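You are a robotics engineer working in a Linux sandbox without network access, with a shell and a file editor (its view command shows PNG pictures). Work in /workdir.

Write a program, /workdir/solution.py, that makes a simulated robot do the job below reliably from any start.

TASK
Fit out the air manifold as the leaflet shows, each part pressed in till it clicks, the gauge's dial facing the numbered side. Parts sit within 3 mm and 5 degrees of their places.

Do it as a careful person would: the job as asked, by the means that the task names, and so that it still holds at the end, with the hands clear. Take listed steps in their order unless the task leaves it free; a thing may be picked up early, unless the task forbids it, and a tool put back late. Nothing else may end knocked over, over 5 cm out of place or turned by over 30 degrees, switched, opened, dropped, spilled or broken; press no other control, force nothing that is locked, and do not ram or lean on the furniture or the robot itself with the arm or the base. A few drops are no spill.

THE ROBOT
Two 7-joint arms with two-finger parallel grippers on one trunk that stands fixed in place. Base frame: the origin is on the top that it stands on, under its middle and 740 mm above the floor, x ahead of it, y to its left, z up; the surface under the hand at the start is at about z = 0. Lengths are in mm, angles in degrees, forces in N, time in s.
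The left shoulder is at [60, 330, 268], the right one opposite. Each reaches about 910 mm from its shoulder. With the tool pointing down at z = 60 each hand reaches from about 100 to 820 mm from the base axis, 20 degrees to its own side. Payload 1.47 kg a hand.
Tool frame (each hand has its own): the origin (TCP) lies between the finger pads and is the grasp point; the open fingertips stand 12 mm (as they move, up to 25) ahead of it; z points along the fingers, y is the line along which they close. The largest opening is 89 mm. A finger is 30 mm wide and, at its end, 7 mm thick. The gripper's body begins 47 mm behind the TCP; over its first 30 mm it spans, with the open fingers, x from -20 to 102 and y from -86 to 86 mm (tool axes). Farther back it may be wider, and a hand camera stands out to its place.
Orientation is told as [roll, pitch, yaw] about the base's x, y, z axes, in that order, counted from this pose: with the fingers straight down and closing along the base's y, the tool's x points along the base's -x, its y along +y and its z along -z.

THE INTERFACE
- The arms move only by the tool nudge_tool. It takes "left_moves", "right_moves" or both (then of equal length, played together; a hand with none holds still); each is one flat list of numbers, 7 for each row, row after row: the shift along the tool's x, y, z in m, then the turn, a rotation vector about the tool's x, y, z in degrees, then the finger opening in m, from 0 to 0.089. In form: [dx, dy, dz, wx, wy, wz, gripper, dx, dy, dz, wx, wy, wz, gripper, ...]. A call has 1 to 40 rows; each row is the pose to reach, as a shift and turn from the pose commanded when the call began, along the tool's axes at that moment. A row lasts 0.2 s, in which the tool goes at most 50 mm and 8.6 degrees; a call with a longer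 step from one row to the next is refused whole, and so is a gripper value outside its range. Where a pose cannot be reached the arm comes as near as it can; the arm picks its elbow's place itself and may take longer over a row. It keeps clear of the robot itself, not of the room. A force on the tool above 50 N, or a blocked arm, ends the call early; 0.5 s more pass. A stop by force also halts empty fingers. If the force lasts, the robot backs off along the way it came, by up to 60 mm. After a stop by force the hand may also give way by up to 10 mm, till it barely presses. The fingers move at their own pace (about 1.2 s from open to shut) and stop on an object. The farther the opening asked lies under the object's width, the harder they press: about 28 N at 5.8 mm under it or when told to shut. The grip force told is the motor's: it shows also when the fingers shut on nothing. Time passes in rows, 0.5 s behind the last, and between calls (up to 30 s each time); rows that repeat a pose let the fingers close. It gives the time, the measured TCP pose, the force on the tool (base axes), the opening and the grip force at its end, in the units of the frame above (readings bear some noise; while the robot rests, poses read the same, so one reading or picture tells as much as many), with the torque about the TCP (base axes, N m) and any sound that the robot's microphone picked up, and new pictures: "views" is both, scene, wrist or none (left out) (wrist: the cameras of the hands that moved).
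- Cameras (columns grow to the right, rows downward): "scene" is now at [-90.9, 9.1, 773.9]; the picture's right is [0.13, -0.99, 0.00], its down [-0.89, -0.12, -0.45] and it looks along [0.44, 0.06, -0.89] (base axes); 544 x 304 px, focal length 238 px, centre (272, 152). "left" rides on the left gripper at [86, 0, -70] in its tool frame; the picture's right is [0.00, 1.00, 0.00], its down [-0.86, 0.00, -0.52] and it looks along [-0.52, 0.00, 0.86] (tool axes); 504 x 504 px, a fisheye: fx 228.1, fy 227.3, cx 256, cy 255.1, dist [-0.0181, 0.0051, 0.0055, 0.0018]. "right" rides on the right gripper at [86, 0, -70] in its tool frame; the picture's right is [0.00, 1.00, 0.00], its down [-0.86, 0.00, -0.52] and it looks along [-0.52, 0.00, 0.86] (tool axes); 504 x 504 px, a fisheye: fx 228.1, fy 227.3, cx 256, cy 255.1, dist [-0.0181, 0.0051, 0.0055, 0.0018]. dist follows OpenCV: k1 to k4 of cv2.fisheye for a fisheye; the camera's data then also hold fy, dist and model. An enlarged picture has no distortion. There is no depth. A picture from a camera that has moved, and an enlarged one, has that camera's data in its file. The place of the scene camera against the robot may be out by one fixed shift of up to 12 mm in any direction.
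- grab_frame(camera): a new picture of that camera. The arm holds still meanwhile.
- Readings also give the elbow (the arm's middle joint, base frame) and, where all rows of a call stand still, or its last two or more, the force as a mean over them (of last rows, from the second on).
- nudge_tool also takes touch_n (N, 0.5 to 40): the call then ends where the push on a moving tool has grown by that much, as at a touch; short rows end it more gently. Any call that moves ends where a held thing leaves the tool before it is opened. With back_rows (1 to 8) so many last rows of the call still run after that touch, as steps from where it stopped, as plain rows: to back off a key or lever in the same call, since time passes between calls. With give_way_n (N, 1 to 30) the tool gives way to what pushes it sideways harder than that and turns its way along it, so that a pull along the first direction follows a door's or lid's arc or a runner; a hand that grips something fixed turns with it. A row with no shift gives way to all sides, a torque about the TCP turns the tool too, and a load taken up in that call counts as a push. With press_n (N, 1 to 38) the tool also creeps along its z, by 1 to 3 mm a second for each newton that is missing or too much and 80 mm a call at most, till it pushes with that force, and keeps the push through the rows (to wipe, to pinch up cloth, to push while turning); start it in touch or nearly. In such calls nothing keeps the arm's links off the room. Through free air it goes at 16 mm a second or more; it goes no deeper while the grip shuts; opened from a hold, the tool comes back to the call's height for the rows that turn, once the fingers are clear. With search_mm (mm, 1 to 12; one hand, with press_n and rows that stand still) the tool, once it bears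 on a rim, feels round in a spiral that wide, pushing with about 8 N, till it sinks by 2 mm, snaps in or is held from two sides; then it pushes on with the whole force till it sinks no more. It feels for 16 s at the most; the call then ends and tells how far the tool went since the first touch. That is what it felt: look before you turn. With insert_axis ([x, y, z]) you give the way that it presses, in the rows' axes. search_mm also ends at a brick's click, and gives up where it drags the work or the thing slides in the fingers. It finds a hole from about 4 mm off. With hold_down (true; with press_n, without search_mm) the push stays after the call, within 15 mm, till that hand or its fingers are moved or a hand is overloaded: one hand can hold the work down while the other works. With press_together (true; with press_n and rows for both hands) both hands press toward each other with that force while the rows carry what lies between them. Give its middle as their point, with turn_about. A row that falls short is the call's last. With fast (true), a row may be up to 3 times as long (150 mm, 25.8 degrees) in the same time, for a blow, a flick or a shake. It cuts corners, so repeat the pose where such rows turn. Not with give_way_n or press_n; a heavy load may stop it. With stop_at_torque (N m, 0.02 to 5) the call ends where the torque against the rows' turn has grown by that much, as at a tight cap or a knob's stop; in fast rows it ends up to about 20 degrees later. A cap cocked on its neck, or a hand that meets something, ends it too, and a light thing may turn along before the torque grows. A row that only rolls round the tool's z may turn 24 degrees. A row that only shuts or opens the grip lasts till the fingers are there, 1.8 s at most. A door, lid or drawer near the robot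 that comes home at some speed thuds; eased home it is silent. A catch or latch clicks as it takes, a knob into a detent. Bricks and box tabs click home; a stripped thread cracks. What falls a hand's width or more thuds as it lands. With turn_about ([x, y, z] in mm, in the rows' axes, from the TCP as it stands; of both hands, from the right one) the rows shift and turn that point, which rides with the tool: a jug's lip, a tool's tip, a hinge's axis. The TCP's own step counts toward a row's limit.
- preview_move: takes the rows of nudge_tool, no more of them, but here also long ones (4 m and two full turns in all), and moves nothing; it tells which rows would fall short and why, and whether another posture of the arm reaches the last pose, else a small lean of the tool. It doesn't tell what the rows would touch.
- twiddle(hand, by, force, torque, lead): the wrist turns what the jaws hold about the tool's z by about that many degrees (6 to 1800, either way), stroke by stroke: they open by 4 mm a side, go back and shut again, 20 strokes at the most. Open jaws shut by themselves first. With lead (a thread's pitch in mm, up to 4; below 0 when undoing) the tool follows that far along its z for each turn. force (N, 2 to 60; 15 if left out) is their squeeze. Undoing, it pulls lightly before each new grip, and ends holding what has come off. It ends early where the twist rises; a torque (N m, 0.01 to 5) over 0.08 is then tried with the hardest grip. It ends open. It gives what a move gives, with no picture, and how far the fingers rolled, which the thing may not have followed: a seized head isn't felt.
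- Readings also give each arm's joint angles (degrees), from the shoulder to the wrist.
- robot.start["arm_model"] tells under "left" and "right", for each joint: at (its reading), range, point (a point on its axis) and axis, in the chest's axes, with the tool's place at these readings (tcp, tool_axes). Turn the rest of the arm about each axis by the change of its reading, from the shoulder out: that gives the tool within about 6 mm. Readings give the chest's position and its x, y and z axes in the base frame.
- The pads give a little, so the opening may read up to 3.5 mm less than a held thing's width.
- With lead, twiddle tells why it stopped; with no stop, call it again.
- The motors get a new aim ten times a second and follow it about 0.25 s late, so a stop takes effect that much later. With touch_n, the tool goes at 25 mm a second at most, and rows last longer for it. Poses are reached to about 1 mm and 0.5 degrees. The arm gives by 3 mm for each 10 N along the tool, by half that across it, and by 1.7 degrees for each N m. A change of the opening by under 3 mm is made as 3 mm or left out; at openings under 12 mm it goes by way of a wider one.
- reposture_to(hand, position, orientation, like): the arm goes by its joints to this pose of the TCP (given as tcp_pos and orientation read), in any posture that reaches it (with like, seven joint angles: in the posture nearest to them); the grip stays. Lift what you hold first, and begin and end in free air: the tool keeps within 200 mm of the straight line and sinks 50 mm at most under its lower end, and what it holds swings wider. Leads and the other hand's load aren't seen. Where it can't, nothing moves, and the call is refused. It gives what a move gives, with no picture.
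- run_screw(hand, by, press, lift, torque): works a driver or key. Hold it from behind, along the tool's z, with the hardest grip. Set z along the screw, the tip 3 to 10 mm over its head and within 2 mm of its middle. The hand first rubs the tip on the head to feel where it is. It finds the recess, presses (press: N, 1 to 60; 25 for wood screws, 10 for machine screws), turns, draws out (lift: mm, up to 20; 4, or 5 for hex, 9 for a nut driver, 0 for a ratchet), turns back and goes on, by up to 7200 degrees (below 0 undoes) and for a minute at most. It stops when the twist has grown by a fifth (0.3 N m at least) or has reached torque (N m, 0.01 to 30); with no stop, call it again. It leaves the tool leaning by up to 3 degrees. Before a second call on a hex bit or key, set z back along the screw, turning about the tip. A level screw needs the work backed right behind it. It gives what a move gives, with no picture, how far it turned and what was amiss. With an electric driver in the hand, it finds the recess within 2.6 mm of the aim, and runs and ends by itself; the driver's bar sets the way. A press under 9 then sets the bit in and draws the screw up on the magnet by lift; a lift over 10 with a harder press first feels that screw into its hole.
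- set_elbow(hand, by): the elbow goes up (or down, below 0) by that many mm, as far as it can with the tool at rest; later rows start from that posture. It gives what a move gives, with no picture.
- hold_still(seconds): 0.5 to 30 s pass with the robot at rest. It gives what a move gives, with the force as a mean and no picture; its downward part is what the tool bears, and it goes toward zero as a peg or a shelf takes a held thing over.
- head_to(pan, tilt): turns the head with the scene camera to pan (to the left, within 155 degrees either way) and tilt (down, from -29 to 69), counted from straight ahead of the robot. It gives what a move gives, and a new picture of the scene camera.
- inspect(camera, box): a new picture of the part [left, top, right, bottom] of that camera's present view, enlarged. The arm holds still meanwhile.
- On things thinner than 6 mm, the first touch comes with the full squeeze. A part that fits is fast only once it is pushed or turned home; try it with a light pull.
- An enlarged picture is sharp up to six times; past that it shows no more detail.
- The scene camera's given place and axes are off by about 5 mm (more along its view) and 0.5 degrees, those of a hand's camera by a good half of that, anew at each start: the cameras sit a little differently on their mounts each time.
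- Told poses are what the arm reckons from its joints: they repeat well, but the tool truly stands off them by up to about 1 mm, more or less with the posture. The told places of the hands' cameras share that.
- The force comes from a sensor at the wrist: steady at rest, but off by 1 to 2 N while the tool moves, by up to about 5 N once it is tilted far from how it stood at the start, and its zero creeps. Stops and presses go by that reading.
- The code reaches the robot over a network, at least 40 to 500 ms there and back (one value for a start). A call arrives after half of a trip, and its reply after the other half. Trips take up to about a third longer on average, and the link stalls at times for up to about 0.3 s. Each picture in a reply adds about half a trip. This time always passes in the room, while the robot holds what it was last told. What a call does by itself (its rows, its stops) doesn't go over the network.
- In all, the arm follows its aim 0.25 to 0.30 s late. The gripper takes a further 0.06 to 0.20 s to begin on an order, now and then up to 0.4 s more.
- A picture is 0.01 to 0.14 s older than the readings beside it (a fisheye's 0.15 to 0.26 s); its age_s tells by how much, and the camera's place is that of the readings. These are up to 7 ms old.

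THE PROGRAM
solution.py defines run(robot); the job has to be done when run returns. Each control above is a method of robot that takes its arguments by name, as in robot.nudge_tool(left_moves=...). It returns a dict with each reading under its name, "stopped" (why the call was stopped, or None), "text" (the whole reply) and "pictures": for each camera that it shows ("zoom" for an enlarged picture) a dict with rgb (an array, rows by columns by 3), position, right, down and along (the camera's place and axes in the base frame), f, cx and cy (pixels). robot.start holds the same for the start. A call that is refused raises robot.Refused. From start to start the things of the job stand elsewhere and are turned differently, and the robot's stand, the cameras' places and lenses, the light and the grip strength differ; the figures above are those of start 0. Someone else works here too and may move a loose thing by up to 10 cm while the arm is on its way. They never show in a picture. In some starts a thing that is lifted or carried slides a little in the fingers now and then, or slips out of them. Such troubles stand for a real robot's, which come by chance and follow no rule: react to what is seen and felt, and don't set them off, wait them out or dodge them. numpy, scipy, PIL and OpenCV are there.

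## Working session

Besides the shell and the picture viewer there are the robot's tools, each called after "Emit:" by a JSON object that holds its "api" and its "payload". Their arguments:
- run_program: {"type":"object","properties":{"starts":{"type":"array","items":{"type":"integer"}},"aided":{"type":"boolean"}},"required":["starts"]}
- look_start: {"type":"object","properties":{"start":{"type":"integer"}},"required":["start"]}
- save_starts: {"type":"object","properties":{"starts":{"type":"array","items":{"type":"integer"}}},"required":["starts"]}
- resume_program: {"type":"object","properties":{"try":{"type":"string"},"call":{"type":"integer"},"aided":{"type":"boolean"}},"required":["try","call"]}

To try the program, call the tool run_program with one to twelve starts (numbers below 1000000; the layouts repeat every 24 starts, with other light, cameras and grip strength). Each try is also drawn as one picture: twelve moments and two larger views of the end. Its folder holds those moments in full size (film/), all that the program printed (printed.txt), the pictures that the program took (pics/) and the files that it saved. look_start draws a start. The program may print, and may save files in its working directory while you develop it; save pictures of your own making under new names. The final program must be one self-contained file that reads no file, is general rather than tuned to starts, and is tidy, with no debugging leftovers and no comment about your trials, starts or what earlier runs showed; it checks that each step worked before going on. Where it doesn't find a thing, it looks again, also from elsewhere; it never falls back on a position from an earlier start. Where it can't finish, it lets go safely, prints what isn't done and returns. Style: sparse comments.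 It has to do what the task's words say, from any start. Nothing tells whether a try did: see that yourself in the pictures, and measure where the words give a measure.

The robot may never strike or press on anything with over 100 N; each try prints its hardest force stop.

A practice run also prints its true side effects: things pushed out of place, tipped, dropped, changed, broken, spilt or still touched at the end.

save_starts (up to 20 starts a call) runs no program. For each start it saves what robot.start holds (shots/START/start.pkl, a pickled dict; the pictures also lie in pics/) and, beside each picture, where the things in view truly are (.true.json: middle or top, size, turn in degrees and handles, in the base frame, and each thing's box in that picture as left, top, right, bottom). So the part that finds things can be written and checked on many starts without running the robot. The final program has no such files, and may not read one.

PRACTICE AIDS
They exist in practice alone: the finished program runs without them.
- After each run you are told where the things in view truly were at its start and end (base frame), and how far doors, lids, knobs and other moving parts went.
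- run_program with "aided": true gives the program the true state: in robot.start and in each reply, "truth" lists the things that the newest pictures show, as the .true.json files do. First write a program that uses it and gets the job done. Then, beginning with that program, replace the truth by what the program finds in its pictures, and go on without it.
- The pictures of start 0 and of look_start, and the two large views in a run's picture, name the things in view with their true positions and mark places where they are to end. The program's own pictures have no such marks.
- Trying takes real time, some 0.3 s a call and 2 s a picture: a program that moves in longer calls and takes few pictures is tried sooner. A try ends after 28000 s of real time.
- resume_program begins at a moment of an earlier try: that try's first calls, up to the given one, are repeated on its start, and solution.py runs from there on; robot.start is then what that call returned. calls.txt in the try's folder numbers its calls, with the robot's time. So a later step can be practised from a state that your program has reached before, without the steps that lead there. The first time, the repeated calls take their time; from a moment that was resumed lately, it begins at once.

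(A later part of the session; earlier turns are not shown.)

View /tmp/b.png

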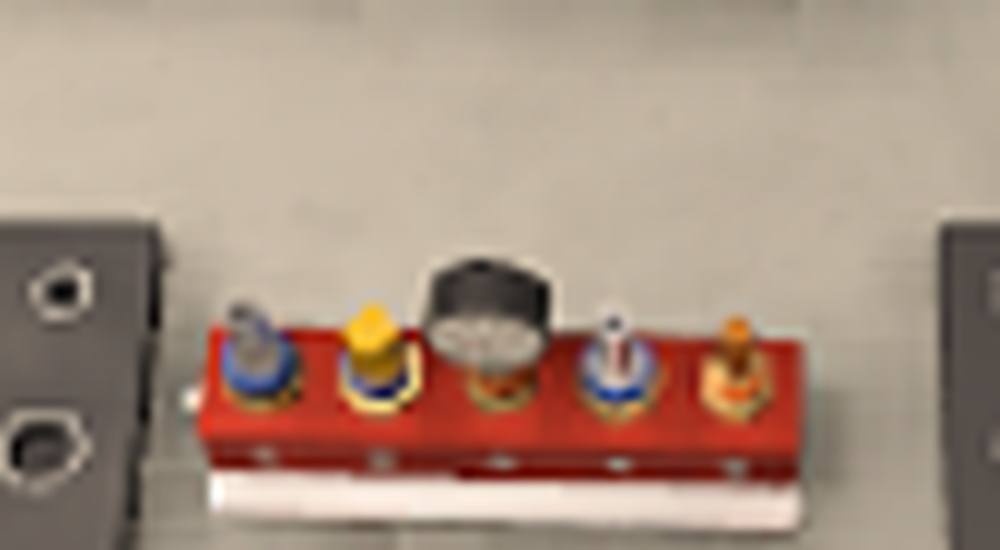

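```bash
cd /workdir && sed -n 1,620p solution.py
```

```text
"""Fits out the air manifold as its leaflet shows: cartridges, collets, plugs, then the gauge."""
import copy
import heapq
from collections import namedtuple
from contextlib import contextmanager, suppress
from functools import lru_cache

import cv2
import numpy as np
from scipy.optimize import least_squares
from scipy.spatial import cKDTree
from scipy.spatial.transform import Rotation

HANDS = ("left", "right")
EX, EY, EZ = np.eye(3)
DOWN = np.diag([-1.0, 1.0, -1.0])


class Trouble(Exception):
    """A step did not work; the caller looks again or gives up."""


class Refusal(Trouble):
    """The robot would not carry out a call."""


class Lost(Trouble):
    """A held part is gone from the fingers."""

    def __init__(self, text, place):
        super().__init__(text)
        self.place = place


class Moved(Trouble):
    """The block is no longer where it was measured."""


# A picture that shows too little may also fail in the arithmetic.
FAILURES = (Trouble, ArithmeticError, LookupError, ValueError, cv2.error)


@contextmanager
def excused():
    """Lets one of several attempts fail, unless it lost a part."""
    try:
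        yield
    except Lost:
        raise
    except Trouble:
        pass


# ---------------------------------------------------------------- geometry

def unit(v):
    v = np.asarray(v, float)
    return v / (np.linalg.norm(v, axis=-1, keepdims=True) + 1e-12)


def norm(v):
    return np.linalg.norm(v, axis=-1)


def turn(vector):
    return Rotation.from_rotvec(np.asarray(vector, float), degrees=True).as_matrix()


def turn_vector(R):
    return Rotation.from_matrix(R).as_rotvec(degrees=True)


def angle(a, b):
    return np.degrees(np.arccos(np.clip(np.sum(unit(a) * unit(b), -1), -1, 1)))


def pose(p=(0, 0, 0), R=np.eye(3)):
    T = np.eye(4)
    T[:3, :3], T[:3, 3] = R, p
    return T


def inverse(T):
    return pose(-T[:3, :3].T @ T[:3, 3], T[:3, :3].T)


def apply(T, points):
    return np.asarray(points, float) @ np.swapaxes(T[..., :3, :3], -1, -2) + (
        T[:3, 3] if T.ndim == 2 else T[..., None, :3, 3])


def shifted(T, offset):
    return pose(T[:3, 3] + offset, T[:3, :3])


def axes(z, x):
    z = unit(z)
    x = unit(x - z * np.dot(x, z))
    return np.column_stack([x, np.cross(z, x), z])


def heading(degrees):
    a = np.radians(degrees)
    return np.stack([np.cos(a), np.sin(a), np.zeros_like(a)], -1)


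def yaw_of(v):
    return float(np.degrees(np.arctan2(v[1], v[0])))


def tool_down(yaw, tilt=0.0):
    return turn(EZ * yaw) @ DOWN @ turn(EY * tilt)


def swing(a, b):
    """The shortest turn from one direction to another."""
    return turn(unit(np.cross(a, b)) * angle(a, b))


class Box:
    """A box whose edges along its own z are rounded, so that it also serves as a cylinder."""

    def __init__(self, T, half, radius=0.0, margin=0.0):
        self.T, self.half, self.radius, self.margin = T, np.array(half, float), radius, margin
        extent = np.abs(T[:3, :3]) @ self.half + margin
        self.low, self.high = T[:3, 3] - extent, T[:3, 3] + extent

    def distance(self, points):
        d = np.abs((points - self.T[:3, 3]) @ self.T[:3, :3]) - self.half
        x, y = d[..., 0] + self.radius, d[..., 1] + self.radius
        side = np.hypot(np.maximum(x, 0), np.maximum(y, 0)) + np.minimum(np.maximum(x, y), 0) - self.radius
        z = d[..., 2]
        outside = np.hypot(np.maximum(side, 0), np.maximum(z, 0))
        return outside + np.minimum(np.maximum(side, z), 0) - self.margin


def slab(T, half_x, half_y, low, high, radius=0.0, margin=0.0):
    return Box(T @ pose((0, 0, (low + high) / 2)), (half_x, half_y, (high - low) / 2), radius, margin)


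def rod(T, radius, low, high, margin=0.0):
    return slab(T, radius, radius, low, high, radius, margin)


def box_gap(spheres, boxes, far=30.0):
    """The least distance, up to `far`, from each set of spheres to the boxes."""
    flat = spheres.reshape(-1, 4)
    low, high = flat[:, :3] - flat[:, 3:] - far, flat[:, :3] + flat[:, 3:] + far
    lowest, highest = low.min(0), high.max(0)
    gap = np.full(len(flat), far)
    for box in boxes:
        if (box.high > lowest).all() and (box.low < highest).all():
            near = np.flatnonzero(low[:, 2] < box.high[2])
            near = near[(low[near, :2] < box.high[:2]).all(1) & (high[near] > box.low).all(1)]
            gap[near] = np.minimum(gap[near], box.distance(flat[near, :3]) - flat[near, 3])
    return gap.reshape(spheres.shape[:-1]).min(-1)


# ---------------------------------------------------------------- the robot's body

def chain(radius, count, a, b, end_radius=None):
    return np.linspace((*a, radius), (*b, end_radius or radius), count)


def carried(T, spheres):
    return np.concatenate([apply(T, spheres[:, :3]), np.broadcast_to(spheres[:, 3:], (len(T), len(spheres), 1))], -1)


def sphere_gap(A, B):
    centres = (A[..., :3] ** 2).sum(-1)[..., None] + (B[..., :3] ** 2).sum(-1)[:, None] \
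        - 2 * A[..., :3] @ B[..., :3].transpose(0, 2, 1)
    return (np.sqrt(np.maximum(centres, 0)) - A[..., 3:] - B[:, None, :, 3]).min((1, 2))


# Spheres (x, y, z, radius) on links 1 to 6 of the right arm, from its shoulder, all joints at zero.
LINKS = [
    np.vstack([chain(48, 2, (0, 0, -80), (0, 0, -40)), chain(50, 3, (0, -8, 0), (0, 50, 0))]),
    np.vstack([chain(50, 4, (0, 78, -5), (0, 78, 105)), chain(47, 2, (0, 40, 105), (0, 0, 105)),
               chain(43, 2, (0, 0, 145), (0, 0, 185))]),
    np.vstack([chain(44, 3, (0, 0, 220), (52, 0, 293)), chain(44, 2, (52, 32, 293), (52, -40, 293))]),
    np.vstack([chain(45, 4, (52, -78, 293), (-25, -78, 405)), chain(45, 2, (-25, -40, 405), (-25, 0, 405)),
               chain(41, 1, (-25, 0, 450), (-25, 0, 450))]),
    np.vstack([chain(41, 2, (-25, 0, 485), (-25, 0, 520)), chain(34, 3, (-25, -35, 560), (-25, -50, 630))]),
    np.vstack([chain(40, 2, (-25, -42, 635), (-25, 18, 635)), chain(42, 2, (-63, 0, 635), (-101, 0, 630)),
               chain(40, 2, (-101, 0, 670), (-101, 0, 710))]),
]
# Spheres on the gripper's body and camera, in the tool frame.
PALM = np.vstack(
    [chain(r, 3, (0, r - 52, z), (0, 52 - r, z)) for r, z in ((29, -73), (33, -100), (37, -128))]
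    + [chain(12, 4, (x, -38, -56), (x, 38, -56)) for x in (-14, 14)]
    + [chain(20, 2, (-42, 0, -88), (-42, 0, -102)), chain(9, 4, (42, 0, -110), (72, 0, -86)),
       [(86, 0, -74, 25)], chain(13, 2, (0, -42, -163), (0, 42, -163))])
CAMERA = pose((86, 0, -70), turn(EY * -31.15) @ turn(EZ * 90))
SIGHT = turn(EY * -15) @ EZ  # from the camera, the middle of what the fingers leave free
PAD = 15.0  # half the width of a finger
YIELD = 0.5  # the most that the arm gives along the tool, in mm for each newton
Plan = namedtuple("Plan", "cost way q")


def tip_depth(opening):
    """How far the fingertips stand ahead of the TCP: the linkage swings on a 55 mm arm."""
    return np.sqrt(55.0 ** 2 - (opening / 2 - 9) ** 2) - 30.2


@lru_cache(256)
def finger_spheres(opening):
    y, z = opening / 2, tip_depth(opening)
    one = np.vstack(
        [chain(0.5, 7, (-13.5, y + dy, z - 0.5), (13.5, y + dy, z - 0.5)) for dy in (0.5, 6.5)]
        + [chain(3.5, 5, (-11.5, y + 3.5, z - dz), (11.5, y + 3.5, z - dz)) for dz in (5, 13, 23, 35)]
        + [chain(6, 3, (0, y + 6, z - 14), (0, y + 7, z - 36)),
           chain(14, 3, (0, y + 10, z - 50), (0, y + 29, z - 76))])
    return np.vstack([one, one * (1, -1, 1, 1)])


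class Arm:
    """Kinematics of one arm, for many postures at once."""

    def __init__(self, model, chest):
        self.low, self.high = np.array(model["range"], float).T
        self._set_joints(apply(chest, model["point"]), unit(model["axis"]) @ chest[:3, :3].T)
        self.tool = chest @ pose(model["tcp"], axes(model["tool_axes"][2], np.array(model["tool_axes"][0])))
        frames = self.frames(-np.array([model["at"]], float))[0]
        self.tool = frames[6] @ self.tool
        self._set_joints(np.array([apply(F, p) for F, p in zip(frames, self.point)]),
                         np.einsum("jab,jb->ja", frames[:, :3, :3], self.axis))
        self.shoulder = self.point[1]
        self.links = [s * (1, self.axis[0, 2].round(), 1, 1) + (*self.shoulder, 0) for s in LINKS]
        self._sample_postures()

    def _set_joints(self, point, axis):
        self.point, self.axis = point, axis
        self.skew = np.cross(np.eye(3), axis[:, None, :])

    def _sample_postures(self):
        Q = np.random.default_rng(0).uniform((-170, -95, -110, 15, -165, -70, 0), (170, 105, 110, 176, 165, 170, 0),
                                             (120000, 7))
        T = np.concatenate([self.frames(q)[:, 6] @ self.tool for q in np.split(Q, 40)])
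        useful = (T[:, 0, 3] > -80) & (T[:, 2, 3] > -40) & (T[:, 2, 3] < 560)
        self.known, self.known_poses = Q[useful], T[useful]
        self.tree = cKDTree(self._key(self.known_poses))

    @staticmethod
    def _key(T):
        return np.hstack([T[:, :3, 3] - 120 * T[:, :3, 2], 130 * T[:, :3, 2]])

    def seeds(self, targets, count):
        """For each target the nearest sampled postures, their last joint turned to suit."""
        index = self.tree.query(self._key(targets), count)[1].reshape(len(targets), count)
        Q, R, x = self.known[index], self.known_poses[index, :3, :3], targets[:, None, :3, 0]
        roll = np.degrees(np.arctan2((x * R[..., 1]).sum(-1), (x * R[..., 0]).sum(-1)))
        Q[..., 6] = np.clip(roll * np.sign(self.axis[6] @ self.tool[:3, 2]), -160, 160)
        return Q

    def frames(self, Q):
        a = np.radians(Q)[..., None, None]
        R = np.eye(3) + np.sin(a) * self.skew + (1 - np.cos(a)) * (self.skew @ self.skew)
        F = np.zeros((len(Q), 7, 4, 4))
        F[..., :3, :3], F[..., 3, 3] = R, 1
        F[..., :3, 3] = self.point - np.einsum("njab,jb->nja", R, self.point)
        for j in range(1, 7):
            F[:, j] = F[:, j - 1] @ F[:, j]
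        return F

    def fk(self, q):
        return self.frames(np.array([q], float))[0, 6] @ self.tool

    def ik(self, targets, seeds, steps=40, spare=8.0):
        """Damped least squares from each seed; returns the postures and which of them arrived."""
        Q = np.array(seeds, float)
        targets = np.broadcast_to(targets, (len(Q), 4, 4))
        active = np.arange(len(Q))
        low, high = self.low + spare, self.high - spare
        for _ in range(steps):
            F = self.frames(Q[active])
            T, goal = F[:, 6] @ self.tool, targets[active]
            twist = Rotation.from_matrix(goal[:, :3, :3] @ T[:, :3, :3].transpose(0, 2, 1)).as_rotvec()
            error = np.hstack([goal[:, :3, 3] - T[:, :3, 3], 200 * twist])
            busy = norm(error) > 0.2
            active, F, T, error = active[busy], F[busy], T[busy], error[busy]
            if not len(active):
                break
            axis = np.einsum("njab,jb->nja", F[..., :3, :3], self.axis)
            point = np.einsum("njab,jb->nja", F[..., :3, :3], self.point) + F[..., :3, 3]
            J = np.concatenate([np.cross(axis, T[:, None, :3, 3] - point), 200 * axis], -1)
            push = np.einsum("njk,nk->nj", J, error)
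            J[((Q[active] <= low) & (push < 0)) | ((Q[active] >= high) & (push > 0))] = 0
            H = J.transpose(0, 2, 1) @ J + 100 * np.eye(6)
            step = np.degrees(J @ np.linalg.solve(H, error[..., None]))[..., 0]
            step *= np.minimum(1, 25 / (np.abs(step).max(1, keepdims=True) + 1e-9))
            Q[active] = np.clip(Q[active] + step, low, high)
        arrived = np.ones(len(Q), bool)
        arrived[active] = False
        return Q, arrived

    def link_spheres(self, F):
        return [carried(F[:, j], s) for j, s in enumerate(self.links)]


def trunk_boxes(arms):
    lean = pose((-10, 0, 110), turn(EY * -13.4))
    boxes = [rod(pose(), 50, 0, 90), slab(pose((-28, 0, 0)), 99, 31, 88, 112, 8), slab(lean, 27, 19, -10, 640),
             slab(pose((-115, 0, 0)), 60, 55, 720, 820)]
    for arm in arms:
        foot = pose((*arm.shoulder[:2], 0))
        boxes += [rod(foot, 47, 0, 200), rod(foot, 64, 0, 12), slab(shifted(foot, -70 * EX), 30, 28, 0, 65)]
    return boxes


def keep_out_boxes(arms):
    """The space around the arms' feet that the robot's controller keeps the tools out of."""
    feet = [pose((*arm.shoulder[:2], 0)) for arm in arms]
    return [box for foot in feet
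            for box in (rod(shifted(foot, 13 * EX), 0, 64, 64, 74), rod(shifted(foot, -5 * EX), 0, 125, 160, 60))]


# ---------------------------------------------------------------- the shapes of things

ANY, BRASS, BLUE, ORANGE, YELLOW, BRONZE, RED, STEEL, BLACK, PAPER = range(10)


def circle(radius, height, spacing):
    around = heading(np.linspace(0, 360, int(2 * np.pi * radius / spacing) + 4, endpoint=False))
    return radius * around + height * EZ, np.cross(EZ, around)


class Turned:
    """A body of revolution. Each corner of its outline is (radius, height, paint up to the next corner),
    with a last 0 where the corner shows only as part of the silhouette."""

    def __init__(self, *outline, T=np.eye(4)):
        self.T = T
        self.corners = np.array([c[:2] for c in outline], float)
        self.sides = np.roll(self.corners, -1, 0) - self.corners
        self.normals = unit(self.sides[:, ::-1] * (1, -1))
        rims = []
        for i, corner in enumerate(outline):
            if corner[0]:
                points, along = circle(*corner[:2], 2.0)
                faces = [n[0] * np.cross(along, EZ) + n[1] * EZ for n in self.normals[[i - 1, i]]]
                rims.append((points, along, np.stack(faces, 1), np.full(len(points), len(corner) == 3)))
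        self.rims = [np.concatenate(r) for r in zip(*rims)]
        spots = []
        for corner, side, normal, (_, _, paint, *_) in zip(self.corners, self.sides, self.normals, outline):
            count = int(round(norm(side) / 3.5))
            for share in (np.arange(count) + 0.5) / max(count, 1) if paint else ():
                points, along = circle(*corner + share * side, 3.5)
                spots.append(np.c_[points, normal[0] * np.cross(along, EZ) + normal[1] * EZ, [paint] * len(points)])
        self.spots = np.vstack(spots)
        tenths = np.round(self.corners * 10 + (0, 20)).astype(np.int32)
        section = cv2.fillPoly(np.zeros(tenths.max(0)[::-1] + 20, "u1"), [tenths], 1)
        self.solid = cv2.erode(section, np.ones((3, 3))) > 0

    def contains(self, points):
        row = np.clip(points[..., 2] * 10 + 20.5, 0, self.solid.shape[0] - 1).astype(int)
        return self.solid[row, np.minimum(norm(points[..., :2]) * 10 + 0.5, self.solid.shape[1] - 1).astype(int)]

    def edges(self, eye):
        points, along, faces, crisp = self.rims
        shown = crisp | (np.einsum("nfk,nk->nf", faces, eye - points).prod(1) < 0)
        points, along = [points[shown]], [along[shown]]
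        for (r, h), side, (out, up) in zip(self.corners, self.sides, self.normals):
            facing = (r - up / max(out, 1e-6) * (eye[2] - h)) / (norm(eye[:2]) + 1e-6)
            if out > 0.5 and abs(facing) < 1 and side[1] > 2:
                share = (np.arange(side[1] // 1.5) + 0.5)[:, None] / (side[1] // 1.5)
                for radial in heading(yaw_of(eye) + np.degrees(np.arccos(facing)) * np.array([1, -1])):
                    line = side[0] * radial + side[1] * EZ
                    points.append(r * radial + h * EZ + share * line)
                    along.append(np.tile(unit(line), (len(share), 1)))
        return np.vstack(points), np.vstack(along)


class Plate:
    """A box seen from above: the outline of its top face, and holes (x, y, radius) in it."""

    def __init__(self, half_x, half_y, height, paint, holes=(), spacing=4.0, T=np.eye(4)):
        self.T, self.box = T, slab(pose(), half_x, half_y, 0, height)
        rims = [(points + (x, y, 0), along) for x, y, r in holes for points, along in [circle(r, height, spacing / 2)]]
        for along, across, length, offset in ((EX, EY, half_x, half_y), (EY, EX, half_y, half_x)):
            line = np.linspace(5 - length, length - 5, int(2 * length / spacing))[:, None] * along + height * EZ
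            rims += [(line + s * offset * across, np.tile(along, (len(line), 1))) for s in (1, -1)]
        self.rims = [np.vstack(r) for r in zip(*rims)]
        grid = np.stack(np.meshgrid(*(np.linspace(4 - h, h - 4, int(h / spacing) + 2) for h in (half_x, half_y))), -1)
        grid = grid.reshape(-1, 2)
        for x, y, r in holes:
            grid = grid[norm(grid - (x, y)) > r + 2]
        self.spots = np.c_[grid, np.tile((height, 0, 0, 1, paint), (len(grid), 1))]

    def contains(self, points):
        return (np.abs(points - self.box.T[:3, 3]) < self.box.half - 0.2).all(-1)

    def edges(self, eye):
        return self.rims


Features = namedtuple("Features", "edges along spots paints")


def features(bodies, T, eye):
    """The edge points and the painted spots of the bodies that face the eye unhidden, in the base frame."""
    frames = [T @ body.T for body in bodies]
    edges, along, spots, paints = [], [], [], []
    for body, F in zip(bodies, frames):
        own_eye = apply(inverse(F), eye)
        points, tangents = body.edges(own_eye)
        squarely = (unit(own_eye - body.spots[:, :3]) * body.spots[:, 3:6]).sum(1)
        facing = body.spots[squarely > np.where(body.spots[:, 6] == STEEL, 0.8 * squarely.max(), 0.35)]
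        edges.append(apply(F, points))
        along.append(tangents @ F[:3, :3].T)
        spots.append(apply(F, facing[:, :3]))
        paints.append(facing[:, 6].astype(int))
    edges, along, spots, paints = map(np.concatenate, (edges, along, spots, paints))
    points = np.vstack([edges, spots])
    rays = points[:, None] + unit(eye - points)[:, None] * np.geomspace(0.6, 45, 16)[:, None]
    seen = ~np.any([body.contains(apply(inverse(F), rays)).any(1) for body, F in zip(bodies, frames)], 0)
    edge_seen, spot_seen = seen[:len(edges)], seen[len(edges):]
    return Features(edges[edge_seen], along[edge_seen], spots[spot_seen], paints[spot_seen])


def cartridge(r):
    return [Turned((r - 2.5, 0, ANY, 0), (r - 1.65, 0.7, BRASS), (r - 1.65, 2.8, ANY), (r - 1.65, 4.7, BRASS),
                   (r - 1.65, 8.2, ANY), (r - 1.65, 10.2, BRASS), (r - 1.65, 13.7, BRASS, 0), (r, 13.7, BRASS),
                   (r, 22.6, ANY), (r - 0.4, 23, BRASS, 0), (r - 3.75, 23, ANY), (r - 4.55, 21.9, BRASS),
                   (r - 4.55, 13, ANY), (r - 6.65, 11.6, BRASS), (r - 6.65, 0, BRASS))]


def collet(r, paint):
    return [Turned((r - 3.2, 0, ANY, 0), (r - 2.3, 1.3, BRASS), (r - 2.3, 9.2, ANY, 0), (r, 9.2, paint),
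                   (r, 16.2, ANY), (r - 0.8, 17, paint), (r - 3.3, 17, ANY), (r - 4.45, 15.8, paint),
                   (r - 4.45, 9, BRASS), (r - 4.45, 0, ANY))]


def lying(tilt, height, middle, roll=0):
    return pose((0, 0, height), turn(EY * tilt) @ turn(EZ * roll)) @ pose((0, 0, -middle))


class Kind:
    """One sort of part. Its origin is the foot of its stem, and its z points to its head.

    `solids` are (radius, from, to), the stem first. Taken from the head's end, the fingertips reach down to
    `hold` and close to `width`. `rests` are the ways it lies about, `upsets` those after a fall.
    `seat` is the height of its foot when fitted, and `mouth` that of the hole it goes into.
    In the hole of a kit board it stands higher by `socket`."""

    def __init__(self, name, bodies, paint, solids, hold, width, rests, upsets, seat, mouth, socket=0.0):
        self.name, self.bodies, self.paint, self.solids = name, bodies, paint, solids
        self.hold, self.width, self.seat, self.mouth = hold, width, seat, mouth
        self.rests, self.upsets, self.socket = rests, upsets, socket
        self.neck, self.length = solids[0][2], solids[-1][2]
        self.middle = EZ * self.length / 2
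        self.sure = {STEEL: 0.33, BRONZE: 0.38}.get(paint, 0.44)  # the score from which a sighting is trusted
        self.skin = np.vstack([apply(body.T, np.vstack([body.rims[0], body.spots[:, :3]])) for body in bodies])

    def boxes(self, T):
        boxes = [rod(T, *solid) for solid in self.solids]
        return boxes[:-1] + [rod(T @ DIAL, 19.6, 0, 20)] if self is GAUGE else boxes


class Part:
    """A part seen on the table, or held: then `T` is its pose in the tool frame."""

    def __init__(self, kind, T, score=1.0):
        self.kind, self.T, self.score = kind, T, score
        self.spoiled, self.balked = [], []  # the grasps that failed, and the hands that did not get there
        self.use, self.resting = "move", True
        self.doubts = 0  # how often the last look before gripping did not confirm it
        self.taken = DOWN  # how the tool was turned when it took the part up

    def middle(self):
        return apply(self.T, self.kind.middle)

    def plausible(self):
        """Whether a close look's score will do; bare steel on the table mirrors its surroundings and scores low."""
        dull = self.kind.paint == STEEL and self.resting and abs(self.T[2, 2]) < 0.5
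        return self.score > self.kind.sure - (0.09 if dull else 0.03)

    def lowest(self):
        return apply(self.T, self.kind.skin)[:, 2].min()

    def spheres(self):
        along = [chain(r, 3, (0, 0, low + min(r, (high - low) / 2)), (0, 0, high - min(r, (high - low) / 2)))
                 for r, low, high in self.kind.solids]
        return carried(self.T[None], np.vstack(along))[0]


def ring(name, bodies, paint, r, stem, neck, length, seat, mouth):
    solids = [(stem, 0, neck), (r, neck, length)]
    upsets = [lying(180, length / 2, length / 2), lying(83, r - 0.4, length / 2)]
    return Kind(name, bodies, paint, solids, neck + 0.5, 2 * r, [pose()], upsets, seat, mouth, 6.8)


def plug(name, bodies, paint, solids, hold, width, rests, upsets=()):
    return Kind(name, bodies, paint, solids, hold, width, [*rests, pose((0, 0, 2))], list(upsets), 32, 55)


LARGE = ring("large cartridge", cartridge(14.05), BRASS, 14.05, 12.4, 13.7, 23, 24, 38)
SMALL = ring("small cartridge", cartridge(11.8), BRASS, 11.8, 10.15, 13.7, 23, 24, 38)
BLUE_COLLET = ring("blue collet", collet(11.75, BLUE), BLUE, 11.75, 9.5, 9.1, 17, 38, 47)
ORANGE_COLLET = ring("orange collet", collet(9.57, ORANGE), ORANGE, 9.57, 7.3, 9.1, 17, 38, 47)
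HOSE_TAIL = plug("hose tail", [
    Turned((6, 0, ANY), (7, 0, STEEL), (7, 23.4, ANY), (9, 23.4, ANY), (9, 25, ANY), (5.6, 25, STEEL),
           (5.6, 39, ANY, 0), (6.4, 39, STEEL), (5.6, 45, ANY, 0), (6.4, 45, STEEL), (5.3, 51, ANY),
           (3.85, 51, ANY), (3.85, 24, ANY, 0), (6, 22, ANY, 0))],
    STEEL, [(7, 0, 23), (9, 23, 25), (6.4, 25, 51)], 29, 12.5, [lying(96, 9, 25.5)])
STOPPER = plug("stopper", [
    Turned((0, 0, YELLOW), (5.9, 0, ANY), (7.1, 1.2, YELLOW, 0), (7.1, 23.2, YELLOW), (9.9, 23.2, YELLOW),
           (9.9, 26, ANY), (8.3, 26, YELLOW, 0), (8.3, 41, ANY, 0), (7.8, 42, YELLOW), (0, 42, ANY))],
    YELLOW, [(7, 0, 23), (9.9, 23, 26), (8.4, 26, 42)], 29, 16.8, [lying(83, 9.6, 21)], [lying(180, 21, 21)])
SILENCER = plug("silencer", [
    Turned((0, 0, BRASS), (4, 0, ANY), (5, 1, BRASS, 0), (5, 23, BRASS, 0), (8.6, 23, BRASS), (8.6, 31, ANY),
           (7.5, 31, BRONZE, 0), (5.5, 48, ANY), (4.5, 49, BRONZE, 0), (0, 49, ANY))],
    BRONZE, [(5, 0, 23), (9, 23, 31), (7.5, 31, 49)], 22, 16.5, [lying(90, 8, 24.5)])
# The gauge's dial faces along its y.
DIAL = pose((0, -9.7, 54.3), turn(EX * -90))
GAUGE = plug("gauge", [
    Turned((0, 0, BRASS), (4, 0, ANY), (5, 1, BRASS, 0), (5, 23, BRASS, 0), (7.5, 23, BRASS), (7.5, 31, ANY),
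           (4, 31, BRASS, 0), (4, 36, ANY, 0), (0, 36, ANY)),
    Turned((0, 0, BLACK), (18.2, 0, ANY), (19.7, 1.5, BLACK), (19.7, 19.5, ANY), (17.5, 19.5, PAPER), (0, 19.5, ANY),
           T=DIAL)],
    BRASS, [(5, 0, 23), (8, 23, 35), (19.6, 35, 74)], 45, 20, [lying(90, 10, 37, -90), lying(90, 10, 37, 90)],
    [lying(73, 15, 37), lying(73, 15, 37, 180)])
KINDS = (LARGE, SMALL, BLUE_COLLET, ORANGE_COLLET, HOSE_TAIL, STOPPER, SILENCER, GAUGE)

# The leaflet's steps: a kind of part and the number of its port.
STEPS = [(LARGE, 1), (LARGE, 2), (SMALL, 3), (LARGE, 4), (SMALL, 5),
         (BLUE_COLLET, 1), (BLUE_COLLET, 2), (ORANGE_COLLET, 3), (BLUE_COLLET, 4), (ORANGE_COLLET, 5),
         (HOSE_TAIL, 1), (STOPPER, 2), (HOSE_TAIL, 4), (SILENCER, 5), (GAUGE, 3)]

# The block's x runs from port 1 to port 5; its numbered side faces along -y.
PORTS, BLOCK_TOP = np.arange(-80.0, 81, 40), 38.0
BLOCK = [Plate(101.5, 21.8, BLOCK_TOP, RED, [(x, 0, r) for x, r in zip(PORTS, (13.5, 13.5, 11.4, 13.5, 11.4))])]


# ---------------------------------------------------------------- pictures

# Hue and its spread, and the least saturation, of each coloured paint against the bare table.
HUES = {BRASS: (70, 12, 0.2), BLUE: (-116, 14, 0.2), ORANGE: (37, 11, 0.35), YELLOW: (80, 7, 0.6),
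        BRONZE: (57, 7, 0.5), RED: (9, 10, 0.4)}


def ramp(x, low, high):
    return np.clip((x - low) / (high - low), 0, 1)


def blur(image, sigma):
    return cv2.GaussianBlur(image, (0, 0), sigma)


def sample(image, pixels):
    maps = pixels.astype(np.float32)
    return cv2.remap(image, maps[..., 0], maps[..., 1], cv2.INTER_LINEAR, borderMode=cv2.BORDER_CONSTANT)


class View:
    """An undistorted picture with its camera. `usable` is zero where the robot hides the room."""

    def __init__(self, picture, correction=np.eye(4), tint=None):
        turned = np.column_stack([picture[key] for key in ("right", "down", "along")])
        self.T = correction @ pose(picture["position"], turned)
        self.eye, self.f = self.T[:3, 3], picture["f"]
        self.centre = np.array([picture["cx"], picture["cy"]]) - 0.5
        self.rgb = picture["rgb"]
        self.shade = blur(np.log(self.rgb.astype(np.float32) + 12), 0.7)
        self.chroma = -np.diff(self.shade, axis=2)
        self.usable = np.pad(np.ones(np.subtract(self.rgb.shape[:2], 6), np.float32), 3)
        self.tint = self._commonest_tint() if tint is None else tint
        self._maps = {}

    def _commonest_tint(self):
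        chroma = blur(self.chroma, 2)[::4, ::4][self.rgb[::4, ::4, 1] > 60]
        tint = np.median(chroma, 0)
        for width in (0.1, 0.05, 0.03, 0.02, 0.02):
            tint = np.average(chroma, 0, np.exp(-(norm(chroma - tint) / width) ** 2) + 1e-9)
        return tint.astype(np.float32)

    def project(self, points):
        p = (points - self.eye) @ self.T[:3, :3]
        return self.centre + self.f * p[..., :2] / np.maximum(p[..., 2:], 1.0)

    def on_level(self, pixels, height):
        rays = np.concatenate([(pixels - self.centre) / self.f, np.ones_like(pixels[..., :1])], -1) @ self.T[:3, :3].T
        return self.eye + rays * (height - self.eye[2]) / np.minimum(rays[..., 2:], -1e-3)

    def grain(self, point):
        """The size of a pixel at that point, in mm."""
        return np.dot(point - self.eye, self.T[:3, 2]) / self.f

    def sees(self, points):
        column, row = np.clip(self.project(points).round(), 0, np.subtract(self.usable.shape[::-1], 1)).astype(int).T
        return self.usable[row, column] > 0.5

    def outline(self, points):
        """A mask of the convex hull of the points."""
        hull = cv2.convexHull(np.clip(self.project(points), -3000, 3000).round().astype(np.int32))
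        return cv2.fillConvexPoly(np.zeros(self.usable.shape, "u1"), hull, 1) > 0

    def hide(self, spheres):
        ring = heading(np.arange(0, 360, 30))
        for *middle, radius in spheres:
            if np.dot(middle - self.eye, self.T[:3, 2]) > radius and norm(middle - self.eye) > 1.2 * radius:
                facing = axes(middle - self.eye, self.T[:3, 0] + 0.1 * self.T[:3, 1])
                self.usable[self.outline(middle + radius * ring @ facing.T)] = 0

    def maps(self, point, step):
        """Maps shrunk to suit a search in steps of so many mm: the sharp edges, and how well each paint fits."""
        shrink = max(1, int(round(0.7 * step / self.grain(point))))
        if shrink not in self._maps:
            def reduced(image):
                return cv2.resize(image, None, fx=1 / shrink, fy=1 / shrink, interpolation=cv2.INTER_AREA)

            sharp = self.shade - 0.8 * blur(self.shade, 2.5)
            gx, gy = cv2.Sobel(sharp, -1, 1, 0) / 8, cv2.Sobel(sharp, -1, 0, 1) / 8
            edges = blur(np.dstack([(gx * gx - gy * gy).sum(2), 2 * (gx * gy).sum(2)]), 1.0)
            edges = reduced(blur(edges / (norm(edges)[..., None] + 0.0008), 0.3 * shrink))
            edges *= 1.3 / (norm(edges)[..., None] + 0.3)
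            u, v = np.moveaxis(reduced(self.chroma) - self.tint, -1, 0)
            hue, saturation = np.degrees(np.arctan2(v, u)), np.hypot(u, v)
            light = reduced(self.shade[..., 1])
            light = light - np.median(light)
            paints = {paint: np.exp(-((hue - mean) / spread) ** 4) * ramp(saturation, 0.6 * least, least)
```

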